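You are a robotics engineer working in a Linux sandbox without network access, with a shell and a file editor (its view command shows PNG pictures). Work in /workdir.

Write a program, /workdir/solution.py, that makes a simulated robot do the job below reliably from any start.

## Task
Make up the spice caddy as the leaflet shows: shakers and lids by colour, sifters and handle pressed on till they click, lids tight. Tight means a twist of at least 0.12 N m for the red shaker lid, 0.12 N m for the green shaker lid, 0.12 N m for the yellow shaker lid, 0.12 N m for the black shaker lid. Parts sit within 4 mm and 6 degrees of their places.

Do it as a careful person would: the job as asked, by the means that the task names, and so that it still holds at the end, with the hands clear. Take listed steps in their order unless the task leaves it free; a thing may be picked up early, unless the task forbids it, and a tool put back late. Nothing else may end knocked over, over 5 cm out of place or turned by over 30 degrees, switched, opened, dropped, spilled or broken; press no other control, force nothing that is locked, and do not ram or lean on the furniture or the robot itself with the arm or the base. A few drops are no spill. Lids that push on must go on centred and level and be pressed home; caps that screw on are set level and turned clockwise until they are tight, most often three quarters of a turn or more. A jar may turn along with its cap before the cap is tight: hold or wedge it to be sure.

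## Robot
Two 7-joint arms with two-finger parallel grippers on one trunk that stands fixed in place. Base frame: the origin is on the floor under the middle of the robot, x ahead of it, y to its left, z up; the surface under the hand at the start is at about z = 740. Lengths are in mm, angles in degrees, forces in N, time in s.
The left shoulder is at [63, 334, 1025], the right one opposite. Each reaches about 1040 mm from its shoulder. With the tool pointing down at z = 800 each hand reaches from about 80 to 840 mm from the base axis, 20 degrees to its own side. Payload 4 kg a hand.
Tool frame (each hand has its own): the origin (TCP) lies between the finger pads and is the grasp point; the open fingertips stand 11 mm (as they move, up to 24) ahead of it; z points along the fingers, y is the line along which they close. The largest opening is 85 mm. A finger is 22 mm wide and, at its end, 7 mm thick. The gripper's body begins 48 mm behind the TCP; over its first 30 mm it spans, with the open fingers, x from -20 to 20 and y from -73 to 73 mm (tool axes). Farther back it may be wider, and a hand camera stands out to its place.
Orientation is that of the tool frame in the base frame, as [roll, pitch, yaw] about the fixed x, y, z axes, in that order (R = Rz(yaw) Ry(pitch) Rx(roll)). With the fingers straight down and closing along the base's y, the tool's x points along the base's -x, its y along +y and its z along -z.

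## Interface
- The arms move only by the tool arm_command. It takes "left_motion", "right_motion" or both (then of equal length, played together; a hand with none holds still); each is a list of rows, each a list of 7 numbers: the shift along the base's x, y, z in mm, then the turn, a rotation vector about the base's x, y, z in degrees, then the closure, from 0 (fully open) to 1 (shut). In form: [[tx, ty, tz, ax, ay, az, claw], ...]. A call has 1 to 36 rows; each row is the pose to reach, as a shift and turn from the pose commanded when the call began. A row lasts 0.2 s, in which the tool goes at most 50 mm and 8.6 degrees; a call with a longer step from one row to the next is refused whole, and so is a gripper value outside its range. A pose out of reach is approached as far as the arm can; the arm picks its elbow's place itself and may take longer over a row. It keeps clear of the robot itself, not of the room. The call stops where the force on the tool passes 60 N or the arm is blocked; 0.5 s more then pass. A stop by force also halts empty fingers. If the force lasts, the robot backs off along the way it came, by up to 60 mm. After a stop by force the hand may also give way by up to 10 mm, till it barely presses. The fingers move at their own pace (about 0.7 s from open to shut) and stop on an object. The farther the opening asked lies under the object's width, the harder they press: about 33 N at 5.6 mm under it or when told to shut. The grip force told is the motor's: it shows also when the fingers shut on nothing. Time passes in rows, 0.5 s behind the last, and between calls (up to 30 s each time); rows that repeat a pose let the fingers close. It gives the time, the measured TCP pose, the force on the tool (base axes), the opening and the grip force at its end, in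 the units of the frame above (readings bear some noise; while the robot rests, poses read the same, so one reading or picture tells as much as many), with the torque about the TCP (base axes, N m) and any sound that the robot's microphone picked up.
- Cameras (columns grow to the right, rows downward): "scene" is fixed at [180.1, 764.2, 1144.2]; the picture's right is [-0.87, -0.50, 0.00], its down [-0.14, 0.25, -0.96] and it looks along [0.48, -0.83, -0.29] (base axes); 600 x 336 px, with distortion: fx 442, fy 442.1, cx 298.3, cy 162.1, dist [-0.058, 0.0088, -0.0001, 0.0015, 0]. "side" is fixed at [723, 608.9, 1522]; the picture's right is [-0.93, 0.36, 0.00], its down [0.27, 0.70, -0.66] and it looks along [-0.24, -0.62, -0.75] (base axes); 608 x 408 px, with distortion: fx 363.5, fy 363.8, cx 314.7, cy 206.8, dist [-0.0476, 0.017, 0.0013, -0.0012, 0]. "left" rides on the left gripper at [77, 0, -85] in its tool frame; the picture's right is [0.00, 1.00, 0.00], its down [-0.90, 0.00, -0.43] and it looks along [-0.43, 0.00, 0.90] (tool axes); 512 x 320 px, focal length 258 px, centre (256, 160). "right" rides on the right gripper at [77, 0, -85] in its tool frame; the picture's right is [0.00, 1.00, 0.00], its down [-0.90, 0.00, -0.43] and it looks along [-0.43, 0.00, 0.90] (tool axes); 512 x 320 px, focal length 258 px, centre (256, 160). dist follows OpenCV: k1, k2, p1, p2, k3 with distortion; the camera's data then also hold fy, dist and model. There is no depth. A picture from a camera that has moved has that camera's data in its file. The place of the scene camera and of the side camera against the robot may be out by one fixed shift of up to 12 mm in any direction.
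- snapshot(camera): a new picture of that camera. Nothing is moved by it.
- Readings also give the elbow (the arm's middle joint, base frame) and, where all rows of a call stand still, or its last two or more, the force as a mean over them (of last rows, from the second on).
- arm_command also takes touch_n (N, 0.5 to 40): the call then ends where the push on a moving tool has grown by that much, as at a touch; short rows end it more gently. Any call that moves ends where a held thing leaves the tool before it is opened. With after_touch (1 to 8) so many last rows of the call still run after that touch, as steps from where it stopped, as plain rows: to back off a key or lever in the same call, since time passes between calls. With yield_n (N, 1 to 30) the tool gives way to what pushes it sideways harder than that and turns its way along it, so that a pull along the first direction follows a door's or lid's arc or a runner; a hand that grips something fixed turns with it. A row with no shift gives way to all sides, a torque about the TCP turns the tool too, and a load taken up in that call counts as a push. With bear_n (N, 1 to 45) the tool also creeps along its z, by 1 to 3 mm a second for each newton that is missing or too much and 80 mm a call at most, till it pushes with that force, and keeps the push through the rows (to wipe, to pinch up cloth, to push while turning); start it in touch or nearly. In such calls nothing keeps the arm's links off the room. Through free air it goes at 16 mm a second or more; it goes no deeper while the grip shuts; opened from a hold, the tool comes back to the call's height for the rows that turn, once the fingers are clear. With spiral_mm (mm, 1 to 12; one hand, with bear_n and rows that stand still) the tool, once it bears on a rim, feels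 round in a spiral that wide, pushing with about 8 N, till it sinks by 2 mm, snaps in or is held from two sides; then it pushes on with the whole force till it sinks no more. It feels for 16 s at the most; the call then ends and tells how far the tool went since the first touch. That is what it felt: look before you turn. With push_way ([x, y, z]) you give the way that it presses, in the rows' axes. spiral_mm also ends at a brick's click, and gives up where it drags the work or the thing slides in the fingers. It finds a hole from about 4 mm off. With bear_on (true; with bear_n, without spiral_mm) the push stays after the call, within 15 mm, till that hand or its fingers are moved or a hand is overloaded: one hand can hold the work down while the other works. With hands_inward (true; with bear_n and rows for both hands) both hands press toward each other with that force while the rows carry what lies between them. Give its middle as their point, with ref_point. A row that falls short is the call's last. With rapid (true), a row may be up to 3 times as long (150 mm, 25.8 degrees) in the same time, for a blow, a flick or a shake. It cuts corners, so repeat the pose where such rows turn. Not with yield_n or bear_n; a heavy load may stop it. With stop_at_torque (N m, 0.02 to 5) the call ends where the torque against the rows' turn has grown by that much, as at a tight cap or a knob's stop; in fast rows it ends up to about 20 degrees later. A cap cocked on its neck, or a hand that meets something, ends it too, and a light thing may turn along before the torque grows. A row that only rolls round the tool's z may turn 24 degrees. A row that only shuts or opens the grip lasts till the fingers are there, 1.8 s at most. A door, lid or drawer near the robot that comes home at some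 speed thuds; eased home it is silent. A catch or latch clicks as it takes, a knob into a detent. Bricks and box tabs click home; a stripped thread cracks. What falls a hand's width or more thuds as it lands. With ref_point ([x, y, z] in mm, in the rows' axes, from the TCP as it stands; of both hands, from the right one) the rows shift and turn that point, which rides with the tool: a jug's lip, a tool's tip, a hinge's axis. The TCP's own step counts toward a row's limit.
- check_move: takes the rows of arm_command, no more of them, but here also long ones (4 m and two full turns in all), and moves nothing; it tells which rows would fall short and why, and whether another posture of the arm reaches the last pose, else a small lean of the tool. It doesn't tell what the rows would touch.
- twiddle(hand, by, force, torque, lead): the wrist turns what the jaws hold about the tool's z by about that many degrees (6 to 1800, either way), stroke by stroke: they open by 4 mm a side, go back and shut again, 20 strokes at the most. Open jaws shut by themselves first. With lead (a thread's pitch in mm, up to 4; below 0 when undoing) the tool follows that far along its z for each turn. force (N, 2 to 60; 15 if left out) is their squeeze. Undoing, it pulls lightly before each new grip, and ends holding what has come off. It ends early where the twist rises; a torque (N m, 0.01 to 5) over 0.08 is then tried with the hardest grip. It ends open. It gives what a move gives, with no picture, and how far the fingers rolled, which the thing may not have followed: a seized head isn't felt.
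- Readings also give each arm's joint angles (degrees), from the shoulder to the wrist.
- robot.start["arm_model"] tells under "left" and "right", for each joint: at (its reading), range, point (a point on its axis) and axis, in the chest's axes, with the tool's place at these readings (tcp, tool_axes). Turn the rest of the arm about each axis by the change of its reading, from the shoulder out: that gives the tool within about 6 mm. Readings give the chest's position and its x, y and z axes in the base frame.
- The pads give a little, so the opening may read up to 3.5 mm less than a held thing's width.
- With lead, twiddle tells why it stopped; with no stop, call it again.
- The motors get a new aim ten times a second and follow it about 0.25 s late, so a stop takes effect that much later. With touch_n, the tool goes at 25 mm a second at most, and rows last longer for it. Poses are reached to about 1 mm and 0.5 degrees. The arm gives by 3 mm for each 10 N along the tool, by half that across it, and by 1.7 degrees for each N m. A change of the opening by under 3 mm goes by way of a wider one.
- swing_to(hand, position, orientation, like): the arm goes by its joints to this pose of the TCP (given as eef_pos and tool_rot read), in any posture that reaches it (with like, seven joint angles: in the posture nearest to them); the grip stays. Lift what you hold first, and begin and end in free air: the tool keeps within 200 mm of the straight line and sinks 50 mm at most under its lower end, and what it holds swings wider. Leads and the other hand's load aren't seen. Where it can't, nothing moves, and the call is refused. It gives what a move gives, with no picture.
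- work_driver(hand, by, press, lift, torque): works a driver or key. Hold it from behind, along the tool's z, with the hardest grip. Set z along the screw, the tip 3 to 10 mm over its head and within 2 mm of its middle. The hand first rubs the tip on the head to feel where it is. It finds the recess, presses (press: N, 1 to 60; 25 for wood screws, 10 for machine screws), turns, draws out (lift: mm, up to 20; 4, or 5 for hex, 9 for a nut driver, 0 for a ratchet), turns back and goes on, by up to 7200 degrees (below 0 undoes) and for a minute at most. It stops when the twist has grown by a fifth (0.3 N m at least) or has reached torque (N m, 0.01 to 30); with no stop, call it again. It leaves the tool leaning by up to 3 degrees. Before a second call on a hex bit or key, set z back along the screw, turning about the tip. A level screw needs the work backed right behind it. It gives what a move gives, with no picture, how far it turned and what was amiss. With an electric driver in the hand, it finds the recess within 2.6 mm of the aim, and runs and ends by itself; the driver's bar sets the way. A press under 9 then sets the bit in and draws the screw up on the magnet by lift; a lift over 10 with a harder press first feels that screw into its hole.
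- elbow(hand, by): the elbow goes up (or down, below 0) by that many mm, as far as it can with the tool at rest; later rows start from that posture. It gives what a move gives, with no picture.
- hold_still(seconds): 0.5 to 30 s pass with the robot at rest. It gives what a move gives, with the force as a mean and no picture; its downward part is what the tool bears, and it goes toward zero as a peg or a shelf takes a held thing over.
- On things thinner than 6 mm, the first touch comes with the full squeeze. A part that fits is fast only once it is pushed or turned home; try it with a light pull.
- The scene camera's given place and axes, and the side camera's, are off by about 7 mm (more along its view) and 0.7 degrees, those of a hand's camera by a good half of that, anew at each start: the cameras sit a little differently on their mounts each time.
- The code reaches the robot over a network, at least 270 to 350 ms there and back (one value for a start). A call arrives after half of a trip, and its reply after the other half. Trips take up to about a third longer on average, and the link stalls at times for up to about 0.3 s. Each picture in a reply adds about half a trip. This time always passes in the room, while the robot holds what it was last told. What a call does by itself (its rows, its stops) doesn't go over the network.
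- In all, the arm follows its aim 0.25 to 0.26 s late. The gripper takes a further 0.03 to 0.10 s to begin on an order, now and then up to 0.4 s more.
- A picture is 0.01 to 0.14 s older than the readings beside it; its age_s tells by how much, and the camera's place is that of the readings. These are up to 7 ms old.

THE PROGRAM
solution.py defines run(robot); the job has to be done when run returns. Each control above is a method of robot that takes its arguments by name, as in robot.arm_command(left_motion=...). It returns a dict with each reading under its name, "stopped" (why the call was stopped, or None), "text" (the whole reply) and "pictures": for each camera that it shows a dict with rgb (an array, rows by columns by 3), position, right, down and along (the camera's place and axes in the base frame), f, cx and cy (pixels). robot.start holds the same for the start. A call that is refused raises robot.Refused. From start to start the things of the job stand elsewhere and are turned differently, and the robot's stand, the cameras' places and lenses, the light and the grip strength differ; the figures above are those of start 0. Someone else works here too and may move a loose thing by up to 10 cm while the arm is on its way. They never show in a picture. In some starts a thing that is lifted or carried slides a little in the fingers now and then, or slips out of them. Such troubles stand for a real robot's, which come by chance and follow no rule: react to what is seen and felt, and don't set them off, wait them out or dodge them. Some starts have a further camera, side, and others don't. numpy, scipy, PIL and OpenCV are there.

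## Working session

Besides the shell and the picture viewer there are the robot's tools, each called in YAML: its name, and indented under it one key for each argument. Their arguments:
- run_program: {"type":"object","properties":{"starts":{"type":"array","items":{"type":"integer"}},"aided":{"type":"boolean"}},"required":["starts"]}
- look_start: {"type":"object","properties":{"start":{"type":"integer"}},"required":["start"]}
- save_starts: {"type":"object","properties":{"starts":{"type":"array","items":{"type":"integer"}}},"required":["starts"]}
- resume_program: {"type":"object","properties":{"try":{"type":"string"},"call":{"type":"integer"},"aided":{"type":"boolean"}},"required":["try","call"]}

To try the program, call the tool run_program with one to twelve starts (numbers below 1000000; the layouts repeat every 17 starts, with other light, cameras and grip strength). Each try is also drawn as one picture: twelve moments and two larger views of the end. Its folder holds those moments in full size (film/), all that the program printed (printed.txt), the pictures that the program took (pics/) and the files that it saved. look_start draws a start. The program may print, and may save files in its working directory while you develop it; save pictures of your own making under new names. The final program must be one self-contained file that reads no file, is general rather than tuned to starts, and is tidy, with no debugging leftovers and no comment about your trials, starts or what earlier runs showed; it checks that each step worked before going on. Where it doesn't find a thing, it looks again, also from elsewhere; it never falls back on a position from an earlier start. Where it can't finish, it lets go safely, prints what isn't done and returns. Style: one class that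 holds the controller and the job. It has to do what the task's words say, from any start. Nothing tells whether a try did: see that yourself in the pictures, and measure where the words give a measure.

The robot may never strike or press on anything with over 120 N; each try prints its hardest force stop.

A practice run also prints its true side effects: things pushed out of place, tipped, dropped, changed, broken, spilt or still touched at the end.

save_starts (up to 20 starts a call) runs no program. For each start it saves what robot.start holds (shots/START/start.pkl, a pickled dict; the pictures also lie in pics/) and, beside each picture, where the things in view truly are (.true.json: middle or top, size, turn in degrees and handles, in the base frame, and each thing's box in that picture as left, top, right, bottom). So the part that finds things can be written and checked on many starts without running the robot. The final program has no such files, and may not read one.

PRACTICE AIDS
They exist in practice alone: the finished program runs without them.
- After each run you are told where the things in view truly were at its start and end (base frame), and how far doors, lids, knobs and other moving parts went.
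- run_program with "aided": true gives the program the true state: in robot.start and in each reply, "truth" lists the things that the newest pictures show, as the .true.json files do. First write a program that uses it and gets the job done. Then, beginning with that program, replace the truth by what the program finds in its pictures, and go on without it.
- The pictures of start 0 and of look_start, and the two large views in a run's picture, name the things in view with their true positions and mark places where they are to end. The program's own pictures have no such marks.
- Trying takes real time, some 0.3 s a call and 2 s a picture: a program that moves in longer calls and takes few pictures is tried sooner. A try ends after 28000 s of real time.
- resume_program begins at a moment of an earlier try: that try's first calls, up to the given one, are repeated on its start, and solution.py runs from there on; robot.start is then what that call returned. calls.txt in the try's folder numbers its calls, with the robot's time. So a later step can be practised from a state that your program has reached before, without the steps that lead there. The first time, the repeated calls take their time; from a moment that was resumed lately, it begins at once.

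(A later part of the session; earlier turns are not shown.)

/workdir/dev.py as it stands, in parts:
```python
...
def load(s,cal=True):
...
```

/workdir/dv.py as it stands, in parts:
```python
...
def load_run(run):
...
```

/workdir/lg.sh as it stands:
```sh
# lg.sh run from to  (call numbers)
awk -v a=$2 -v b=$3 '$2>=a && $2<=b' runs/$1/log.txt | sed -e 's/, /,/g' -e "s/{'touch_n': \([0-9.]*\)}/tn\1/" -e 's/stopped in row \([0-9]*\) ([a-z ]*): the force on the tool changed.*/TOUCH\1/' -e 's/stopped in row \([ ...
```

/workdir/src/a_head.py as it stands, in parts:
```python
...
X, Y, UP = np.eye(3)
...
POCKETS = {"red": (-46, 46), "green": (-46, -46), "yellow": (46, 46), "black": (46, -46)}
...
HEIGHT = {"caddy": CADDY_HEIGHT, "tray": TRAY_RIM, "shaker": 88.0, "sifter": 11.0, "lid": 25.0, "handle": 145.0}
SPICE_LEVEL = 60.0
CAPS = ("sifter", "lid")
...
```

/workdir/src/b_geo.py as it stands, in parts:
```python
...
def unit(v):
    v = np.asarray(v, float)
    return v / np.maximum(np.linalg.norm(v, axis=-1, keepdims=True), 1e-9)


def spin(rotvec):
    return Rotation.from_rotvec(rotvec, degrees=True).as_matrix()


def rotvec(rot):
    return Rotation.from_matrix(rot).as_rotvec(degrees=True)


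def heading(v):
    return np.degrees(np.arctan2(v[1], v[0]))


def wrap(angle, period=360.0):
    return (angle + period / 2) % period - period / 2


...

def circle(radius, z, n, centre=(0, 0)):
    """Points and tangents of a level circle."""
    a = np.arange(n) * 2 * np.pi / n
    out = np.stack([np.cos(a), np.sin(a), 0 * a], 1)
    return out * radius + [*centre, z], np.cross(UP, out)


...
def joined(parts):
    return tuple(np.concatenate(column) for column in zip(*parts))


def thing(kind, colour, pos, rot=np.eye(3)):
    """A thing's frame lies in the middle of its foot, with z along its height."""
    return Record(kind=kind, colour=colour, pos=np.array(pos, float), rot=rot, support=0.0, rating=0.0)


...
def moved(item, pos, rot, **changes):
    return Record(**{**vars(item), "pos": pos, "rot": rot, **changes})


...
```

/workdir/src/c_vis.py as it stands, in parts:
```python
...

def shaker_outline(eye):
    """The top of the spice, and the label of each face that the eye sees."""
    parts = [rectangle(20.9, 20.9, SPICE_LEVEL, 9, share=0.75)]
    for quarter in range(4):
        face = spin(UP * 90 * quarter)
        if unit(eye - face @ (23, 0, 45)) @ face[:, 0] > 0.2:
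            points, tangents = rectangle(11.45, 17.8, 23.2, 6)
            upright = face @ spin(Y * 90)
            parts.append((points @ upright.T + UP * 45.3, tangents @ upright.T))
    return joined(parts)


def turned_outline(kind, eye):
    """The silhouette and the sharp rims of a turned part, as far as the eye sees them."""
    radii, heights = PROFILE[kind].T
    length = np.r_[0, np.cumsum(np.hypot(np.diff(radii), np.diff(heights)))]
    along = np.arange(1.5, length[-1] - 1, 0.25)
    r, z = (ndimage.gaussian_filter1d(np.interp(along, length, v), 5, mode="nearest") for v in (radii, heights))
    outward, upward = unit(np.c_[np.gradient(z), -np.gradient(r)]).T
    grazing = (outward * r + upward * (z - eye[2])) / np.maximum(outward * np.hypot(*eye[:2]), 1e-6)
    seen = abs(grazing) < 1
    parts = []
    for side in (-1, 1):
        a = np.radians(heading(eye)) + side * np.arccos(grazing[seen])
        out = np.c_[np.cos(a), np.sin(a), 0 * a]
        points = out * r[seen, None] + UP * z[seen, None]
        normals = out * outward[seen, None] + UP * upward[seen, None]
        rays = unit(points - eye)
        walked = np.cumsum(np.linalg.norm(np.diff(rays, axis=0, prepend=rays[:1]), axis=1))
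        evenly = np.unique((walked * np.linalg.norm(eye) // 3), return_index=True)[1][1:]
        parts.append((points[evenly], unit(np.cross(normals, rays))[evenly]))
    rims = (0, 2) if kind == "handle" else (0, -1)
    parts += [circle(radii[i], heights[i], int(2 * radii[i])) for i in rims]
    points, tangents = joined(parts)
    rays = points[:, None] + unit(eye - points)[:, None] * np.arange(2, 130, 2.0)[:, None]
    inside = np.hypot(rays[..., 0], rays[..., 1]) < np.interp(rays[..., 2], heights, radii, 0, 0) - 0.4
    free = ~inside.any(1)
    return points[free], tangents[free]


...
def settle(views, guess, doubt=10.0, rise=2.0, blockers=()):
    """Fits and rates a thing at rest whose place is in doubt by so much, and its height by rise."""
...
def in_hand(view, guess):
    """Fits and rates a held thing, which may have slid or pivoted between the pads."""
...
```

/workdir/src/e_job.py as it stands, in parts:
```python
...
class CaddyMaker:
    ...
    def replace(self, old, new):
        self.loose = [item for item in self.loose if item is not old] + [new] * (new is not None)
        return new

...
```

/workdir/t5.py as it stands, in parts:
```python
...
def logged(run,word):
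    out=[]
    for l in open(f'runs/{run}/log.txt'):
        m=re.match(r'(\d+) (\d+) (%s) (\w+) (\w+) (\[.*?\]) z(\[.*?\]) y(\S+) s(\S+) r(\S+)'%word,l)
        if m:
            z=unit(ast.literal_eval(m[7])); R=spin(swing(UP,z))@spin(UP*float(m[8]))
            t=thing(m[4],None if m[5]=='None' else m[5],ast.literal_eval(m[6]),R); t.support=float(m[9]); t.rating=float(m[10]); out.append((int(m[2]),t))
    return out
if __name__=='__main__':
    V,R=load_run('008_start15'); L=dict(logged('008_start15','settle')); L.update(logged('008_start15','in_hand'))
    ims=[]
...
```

```bash
cd /workdir && cp -r src src_v1 && cat t4.py | head -40; python3 - <<'EOF'
s=open('/workdir/src/c_vis.py').read()
a=s.index('def shaker_outline'); b=s.index('def turned_outline')
s=s[:a]+'''def shaker_outline(eye):
    """The silhouette of the spice, and the label and its lettering on each face that the eye sees."""
    parts = []
    low, high = SPICE_SPAN
    for quarter in range(4):
        face = spin(UP * 90 * quarter)
        x, y, z = eye @ face
        lines = []
        if (x > 21) != (z > high):
            steep = z - high > 2 * (23 - x) > 0
            lines.append(line((23.2, 0, 56.7) if steep else (20.9, 0, high), Y * 15.5, 9))
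        if (x > 21) != (z < low):
            lines.append(line((20.9, 0, low), Y * 14, 6))
        if (x > 21) != (y > 21):
            lines.append(line((19.2, 19.2, 21), UP * 11, 4))
        if unit((x - 23, y, z - 45))[0] > 0.2:
            lines += [line((23.2, 0, level), Y * 15.5, 6) for level in (33.9, 41.2, 47.8, 56.7)]
            lines += [line((23.2, side, 45.3), UP * 10, 5) for side in (-17.8, 17.8)]
        parts += [(points @ face.T, tangents @ face.T) for points, tangents in lines]
    return joined(parts)


'''+s[b:]
open('/workdir/src/c_vis.py','w').write(s)
s=open('/workdir/src/b_geo.py').read()
s=s.replace('''def circle(''','''def line(centre, half, n):
    """Points and tangents of a straight edge."""
    return centre + np.outer((np.arange(n) + 0.5) / n * 2 - 1, half), np.tile(unit(half), (n, 1))


def circle(''')
open('/workdir/src/b_geo.py','w').write(s)
s=open('/workdir/src/a_head.py').read()
s=s.replace('SPICE_LEVEL = 60.0','SPICE_SPAN = 5.3, 60.0')
open('/workdir/src/a_head.py','w').write(s)
s=open('/workdir/src/c_vis.py').read()
s=s.replace('SPICE_LEVEL','SPICE_SPAN[1]')
open('/workdir/src/c_vis.py','w').write(s)
EOF
cat > t6.py <<'EOF'
exec(open('t5.py').read().split("if __name__")[0])
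rng=np.random.default_rng(0)
for run in ('008_start15','008_start6','008_start11'):
    V,R=load_run(run); S=logged(run,'settle'); H=logged(run,'in_hand')
    for col in POCKETS:
        out=[]
        for n,t in [(n,t) for n,t in S if t.kind=='shaker' and t.colour==col and n in V][:4]:
            v=V[n]; res=[]
            for k in range(3):
                g=moved(t,t.pos+[*rng.uniform(-3,3,2),0],t.rot); f=settle([v],g,5.,rise=.3); res.append([*(f.pos-t.pos)@v.tool[:,:2],wrap(heading(f.rot[:,0])-heading(t.rot[:,0]),90),f.support])
            res=np.array(res); out.append(f"S{n} {np.round(res.mean(0),1).tolist()} ±{np.ptp(res[:,:2],axis=0).max():.1f}".replace(', ',','))
        for n,t in [(n,t) for n,t in H if t.kind=='shaker' and t.colour==col][:4]:
            v=V[n]; g=thing('shaker',col,v.tcp+v.tool[:,2]*61,v.tool@np.diag([-1.,1,-1])); f=in_hand(v,g)
            out.append(f"H{n} {np.round([*((f.pos-g.pos)@v.tool),(rotvec(f.rot@g.rot.T)@v.tool)[1],f.support],1).tolist()}".replace(', ',','))
        print(run[9:],col,*out)
EOF
python3 t6.py
```

```text
from dev import *
import time,collections
S=collections.defaultdict(list); ims=[]
for s in (list(map(int,sys.argv[1:])) or STARTS):
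    V,T=load(s); sv=[v for v in V if v.tag=='survey']; t0=time.time()
    allowed=np.ones(PLAN.shape[:2],bool); known=[]
    def log(kind,colour,C):
        tr=[t for t in T if (t.kind.replace('lying','handle'),t.colour)==(kind,colour)]
        d=[min(np.hypot(*(middle(c)-t.pos)[:2]) for t in tr) for c in C]
        good=[(c.rating,c.support,e) for c,e in zip(C,d) if e<6]; good=good[:len(tr)]; bad=[c.rating for c,e in zip(C,d) if e>=6]
        if len(good)<len(tr) or max(bad,default=0)>min(good)[0]: print('FAIL',s,kind,colour,[(round(float(c.rating),2),round(e)) for c,e in zip(C,d)][:4])
        ye=abs(wrap(heading(C[0].rot[:,0])-heading(tr[0].rot[:,0]),90)) if kind=='shaker' else 0
        if good: S[kind,colour].append((min(good)[0],min(g[1] for g in good),max(bad,default=0),max(g[2] for g in good),ye))
    for kind,colour in (('caddy',None),('tray','long'),('tray','square')):
        C=search(sv,kind,colour,allowed,2); log(kind,colour,C); known.append(C[0]); allowed&=~footprint(C[0],40)
    depth=surroundings(sv,known); allowed=(depth<0)&~footprint(known[0],5)
    for kind,colour in [('lid',c) for c in POCKETS]+[('shaker',c) for c in POCKETS]+[('sifter','white'),('handle',None)]:
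        vs=sv+([v for v in V if v.tag=='caddy handle'] if kind=='handle' else [])
        C=search(vs,kind,colour,allowed,7 if kind=='sifter' else 3); log(kind,colour,C)
        if kind=='handle':
            h=C[0]; vs=seeing([v for v in V if v.hand=='right' and v.tag in('survey','caddy handle')],h); h=settle(vs,h)
            ims+=[draw(v,h,2,90) for v in vs[-2:]]; print(s,'handle',round(h.rating,2),middle(h).round(1),h.rot[:,2].round(2),[(t.t['centre'],t.t['tilt']) for t in T if hasattr(t,'t')],round(time.time()-t0))
for k,a in S.items():
    a=np.array(a); print(k,'rating',a[:,0].min().round(2),np.median(a[:,0]).round(2),'sup',a[:,1].min().round(2),'bad',a[:,2].max().round(2),'err',a[:,3].max().round(1),a[:,4].max().round(1))
sheet([ims[i] for i in range(1,len(ims),2)]+ims[0:4:2],5)
15 red S90 [-0.0,-0.4,-0.7,0.8] ±0.0 S93 [0.0,-0.1,-0.2,0.8] ±0.0 S117 [-0.6,-0.4,-1.2,0.7] ±2.0 H96 [-1.0,0.6,-0.2,-0.4,0.9] H101 [-0.8,0.6,-0.6,-0.7,0.9]
15 green S120 [-0.1,-0.1,-0.2,0.9] ±0.0 S124 [-0.1,0.1,0.1,0.8] ±0.0 S148 [-0.5,-0.3,-1.1,0.7] ±2.2 H127 [-0.1,0.5,0.2,-0.7,0.9] H132 [0.0,0.6,0.1,-0.5,0.9]
15 yellow S151 [0.1,-0.3,-0.4,0.8] ±0.0 S160 [0.2,-0.2,-0.2,0.6] ±0.0 S174 [-0.1,-0.0,0.2,0.8] ±0.0 H163 [-0.4,0.7,0.9,-0.3,0.8] H168 [0.7,1.1,-0.5,0.2,0.8]
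15 black S177 [-0.0,-0.8,-1.7,0.8] ±0.0 S184 [-0.1,0.1,0.5,0.7] ±0.0 S197 [0.1,0.3,0.8,0.9] ±0.0 S200 [-0.0,-0.1,-0.0,0.8] ±0.0 H187 [-0.8,0.6,0.2,-0.5,0.8] H190 [-0.5,0.7,-0.1,-0.5,0.9] H203 [-0.1,0.9,-0.0,-0.3,0.9] H208 [0.2,0.7,5.6,-0.1,0.7]
6 red S90 [-0.0,0.0,0.1,0.9] ±0.0 S95 [-0.0,0.1,0.5,0.7] ±0.0 S119 [0.1,-0.1,-0.1,0.8] ±0.0 H98 [-0.6,0.1,1.1,-1.1,0.9] H103 [-0.5,0.1,0.8,-0.9,0.8]
6 green S122 [0.3,-0.9,-1.1,0.8] ±0.0 S131 [0.2,0.0,0.0,0.8] ±0.0 S134 [0.1,0.1,0.2,0.7] ±0.0 S151 [0.2,-0.0,0.3,0.9] ±0.0 H137 [-0.8,0.0,0.3,-0.2,0.8] H142 [-0.9,0.1,0.2,-0.8,0.8]
6 yellow S154 [-0.0,-0.1,-0.1,0.8] ±0.0 S161 [-0.5,-0.1,0.5,0.7] ±0.0 H164 [-0.2,0.0,0.1,-0.5,0.9]
6 black S192 [0.4,-1.1,-3.6,0.9] ±0.0 S196 [0.2,-0.1,-0.0,0.9] ±0.0 S209 [0.1,0.0,0.1,0.9] ±0.0 S214 [-0.0,0.1,0.5,0.7] ±0.0 H199 [-8.6,0.5,-1.1,-8.8,0.5] H202 [-8.4,0.5,-1.1,-8.6,0.5] H217 [-0.5,0.1,0.5,-0.6,0.9] H222 [-0.3,-0.1,0.4,-0.3,0.8]
11 red S87 [0.0,0.2,0.3,0.8] ±0.0 S92 [0.0,0.2,-0.1,0.7] ±0.0 S110 [0.0,0.2,0.1,0.7] ±0.1 H95 [-0.8,-0.4,0.5,-0.4,0.9] H100 [-0.3,-0.4,-0.2,-0.4,0.8]
11 green S113 [0.1,0.1,-0.3,0.9] ±0.0 S120 [-0.0,0.1,0.3,0.9] ±0.0 S143 [0.0,-0.6,-3.3,0.6] ±0.0 H123 [-0.7,-0.2,0.6,-0.6,0.8] H128 [-0.6,-0.3,0.7,-0.4,0.7]
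11 yellow S146 [0.1,-0.1,-0.3,0.9] ±0.0 S150 [-0.1,0.1,0.2,0.8] ±0.0 S174 [-0.1,0.2,0.1,0.8] ±0.0 H153 [-1.0,-0.2,1.1,-1.1,0.7] H158 [-0.4,-0.5,0.4,-1.0,0.7]
11 black S177 [-0.7,-2.0,2.3,0.6] ±0.0 S180 [-0.3,0.1,-0.4,0.7] ±0.0 S193 [4.4,0.6,0.8,0.9] ±0.0 S202 [0.3,0.6,1.5,0.9] ±0.0 H183 [-4.4,-0.2,1.4,-0.0,0.8] H186 [-3.9,-0.1,0.7,0.1,0.8]
```

```bash
cd /workdir && python3 - <<'EOF'
import pickle
R=pickle.load(open('runs/008_start6/replies.pkl','rb'))
print([j['range'] for j in R[0][2]['arm_model']['left']['joints']] if 'joints' in R[0][2]['arm_model']['left'] else R[0][2]['arm_model']['left'])
import numpy as np
for n,k,o in R[1:400:40]:
    if n!='snapshot': print(o['left_eef_pos'],o['left_tool_rot'],o['left_joint angles'])
EOF
grep -n "twidd" runs/008_start11/log.txt | cut -c1-250; sh lg.sh 008_start6 748 760 150
```

```text
{'at': [-5.78, 29.25, -40.09, 77.86, 18.66, 79.52, 145.94], 'range': [[-175.0, 175.0], [-126.0, 126.0], [-175.0, 175.0], [2.0, 145.0], [-175.0, 175.0], [-117.0, 117.0], [-175.0, 175.0]], 'point': [[60.0, 330.0, -128.4], [59.5, 335.3, 0.0], [161.1, 352.0, 183.6], [260.3, 357.2, 369.1], [427.1, 237.3, 333.2], [513.3, 178.8, 313.9], [513.2, 178.7, 146.5]], 'axis': [[0.0, 0.0, -1.0], [-0.1007, 0.9949, 0.0], [0.4862, 0.0492, 0.8725], [0.482, 0.8177, -0.3147], [0.8149, -0.5503, -0.1819], [0.5596, 0.8287, 0.0], [0.0, 0.0, -1.0]], 'slides': [False, False, False, False, False, False, False], 'tcp': [513.2, 178.7, 4.4], 'tool_axes': [[-1.0, -0.0005, 0.0], [-0.0005, 1.0, 0.0], [0.0, 0.0, -1.0]]}
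[513.0, 178.8, 1029.0] [-180.0, 0.0, 180.0] [-5.8, 29.2, -40.1, 77.9, 18.7, 79.5, 145.9]
[400.2, 480.2, 981.9] [-179.6, 0.1, -90.2] [-35.8, 13.1, -14.4, 104.6, 3.6, 62.3, 110.4]
[497.8, 7.9, 899.6] [179.8, 0.1, -10.0] [34.6, 38.9, -2.6, 78.3, 1.6, 62.8, -27.4]
[537.3, 169.9, 801.4] [179.9, 0.1, -2.9] [18.0, 42.4, -0.6, 93.1, 0.5, 44.5, -15.9]
[399.7, 477.9, 980.4] [-179.9, 0.0, -89.9] [-35.1, 13.2, -13.9, 104.7, 3.6, 62.4, 109.8]
[399.7, 477.9, 980.4] [-179.9, 0.0, -89.9] [-35.1, 13.2, -13.9, 104.7, 3.6, 62.4, 109.8]
[399.7, 477.9, 980.4] [-179.9, 0.0, -89.9] [-35.1, 13.2, -13.9, 104.7, 3.6, 62.4, 109.8]
[399.8, 477.9, 980.4] [-179.9, 0.0, -89.9] [-35.1, 13.2, -13.9, 104.7, 3.6, 62.4, 109.8]
806:  1572 722 twidd r [383.9, 138.5, 846.3] [-179.7, 0.5, 46.7] F [0.8, -0.5, -0.1] T 0.0 w 69.0 {'by': 720, 'force': 20, 'torque': 0.2, 'lead': 3} fingers rolled: 349.0 stopped: the twist at the wrist rose to the torque asked for
842:  1663 752 twidd r [410.7, 50.4, 846.3] [179.6, 0.0, -63.8] F [0.7, 0.0, 0.7] T -0.01 w 68.8 {'by': 720, 'force': 20, 'torque': 0.2, 'lead': 3} fingers rolled: 336.0 stopped: the twist at the wrist rose to the torque asked for
876:  1758 780 twidd r [473.8, 164.0, 847.3] [179.8, 0.1, 9.4] F [0.0, 0.0, 1.2] T 0.01 w 69.5 {'by': 720, 'force': 20, 'torque': 0.2, 'lead': 3} fingers rolled: 351.0 stopped: the twist at the wrist rose to the torque asked for
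920:  1840 818 twidd r [496.5, 73.8, 849.1] [180.0, -0.1, 118.7] F [0.2, 0.2, 0.0] T -0.01 w 0.0 {'by': 720, 'force': 20, 'torque': 0.2, 'lead': 3} fingers rolled: 0.0 stopped: the jaws are shut, and hold nothing
1641 748 r [493.4,-36.2,872.8] [179.7,0.1,34.7] F [-0.8,0.2,0.5] T 0.02 w 46.8 
1643 749 r [492.9,-36.5,872.8] [-179.7,0.5,34.7] F [0.4,0.4,0.2] T 0.02 w 46.8 
1645 750 r [492.4,-35.6,872.3] [-179.7,0.5,35.2] F [1.2,0.3,-0.4] T -0.02 w 46.8 
1651 751 r [493,-36.5,852] [179.8,0.6,34.6] F [-0.7,-0.9,0] T 0.0 w 46.8 tn5 TOUCH25
1652 752 r [493.5,-35,851.8] [179.8,0.6,34.7] F [0.3,0.3,0.2] T 0.0 w 55.8 
1654 753 r [491.4,-37.6,849.6] [-179.8,0,34.7] F [0.4,0.2,0.5] T 0.02 w 55.8 
1656 754 r [492.6,-36.3,850.3] [179.9,-0.2,34.9] F [-0.2,0.3,-0.7] T -0.02 w 55.8 
1658 755 r [492.7,-36.4,849.2] [179.9,-0.2,35] F [0.1,-0.9,0.6] T 0.04 w 55.8 
1660 756 r [492.4,-36.7,849] [179.9,0.3,34.9] F [0.4,-0.5,0.3] T 0.0 w 55.8 
1692 757 twidd r [492.4,-36.5,845] [179.7,0.6,-93] F [0.4,0,-0.6] T -0.01 w 69.7 {'by': 720,'force': 20,'torque': 0.2,'lead': 3} fingers rolled: 342.0
1694 758 r [491.1,-35.5,901.2] [179.7,0.6,-93] F [-0.1,0.7,0.4] T -0.05 w 69.7 
1694 759 settle caddy None [546.9,0.4,740] z[0,0,1] y-13.0 s0.74 r0.61 d [1.3,-0.1,0] -2.8
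1694 759 settle lid green [492.2,-35.8,819.8] z[0,0,1] y-13.0 s0.75 r0.54 d [0.5,-1.8,1.3] -0.0
1694 759 == fit_lid yellow
1694 759 plan lid [770.1,-366.9,773] yaw -255 lean 0 open 60 room 6.8 worth 13.3
1694 759 plan lid [770.1,-366.9,773] yaw -255 lean 0 open 60 room 6.8 worth 13.3
1699 760 r [755.9,-366.5,900.5] [-179.9,0,-74.8] F [0.1,0.2,0.1] T -0.02 w 60.6 
```

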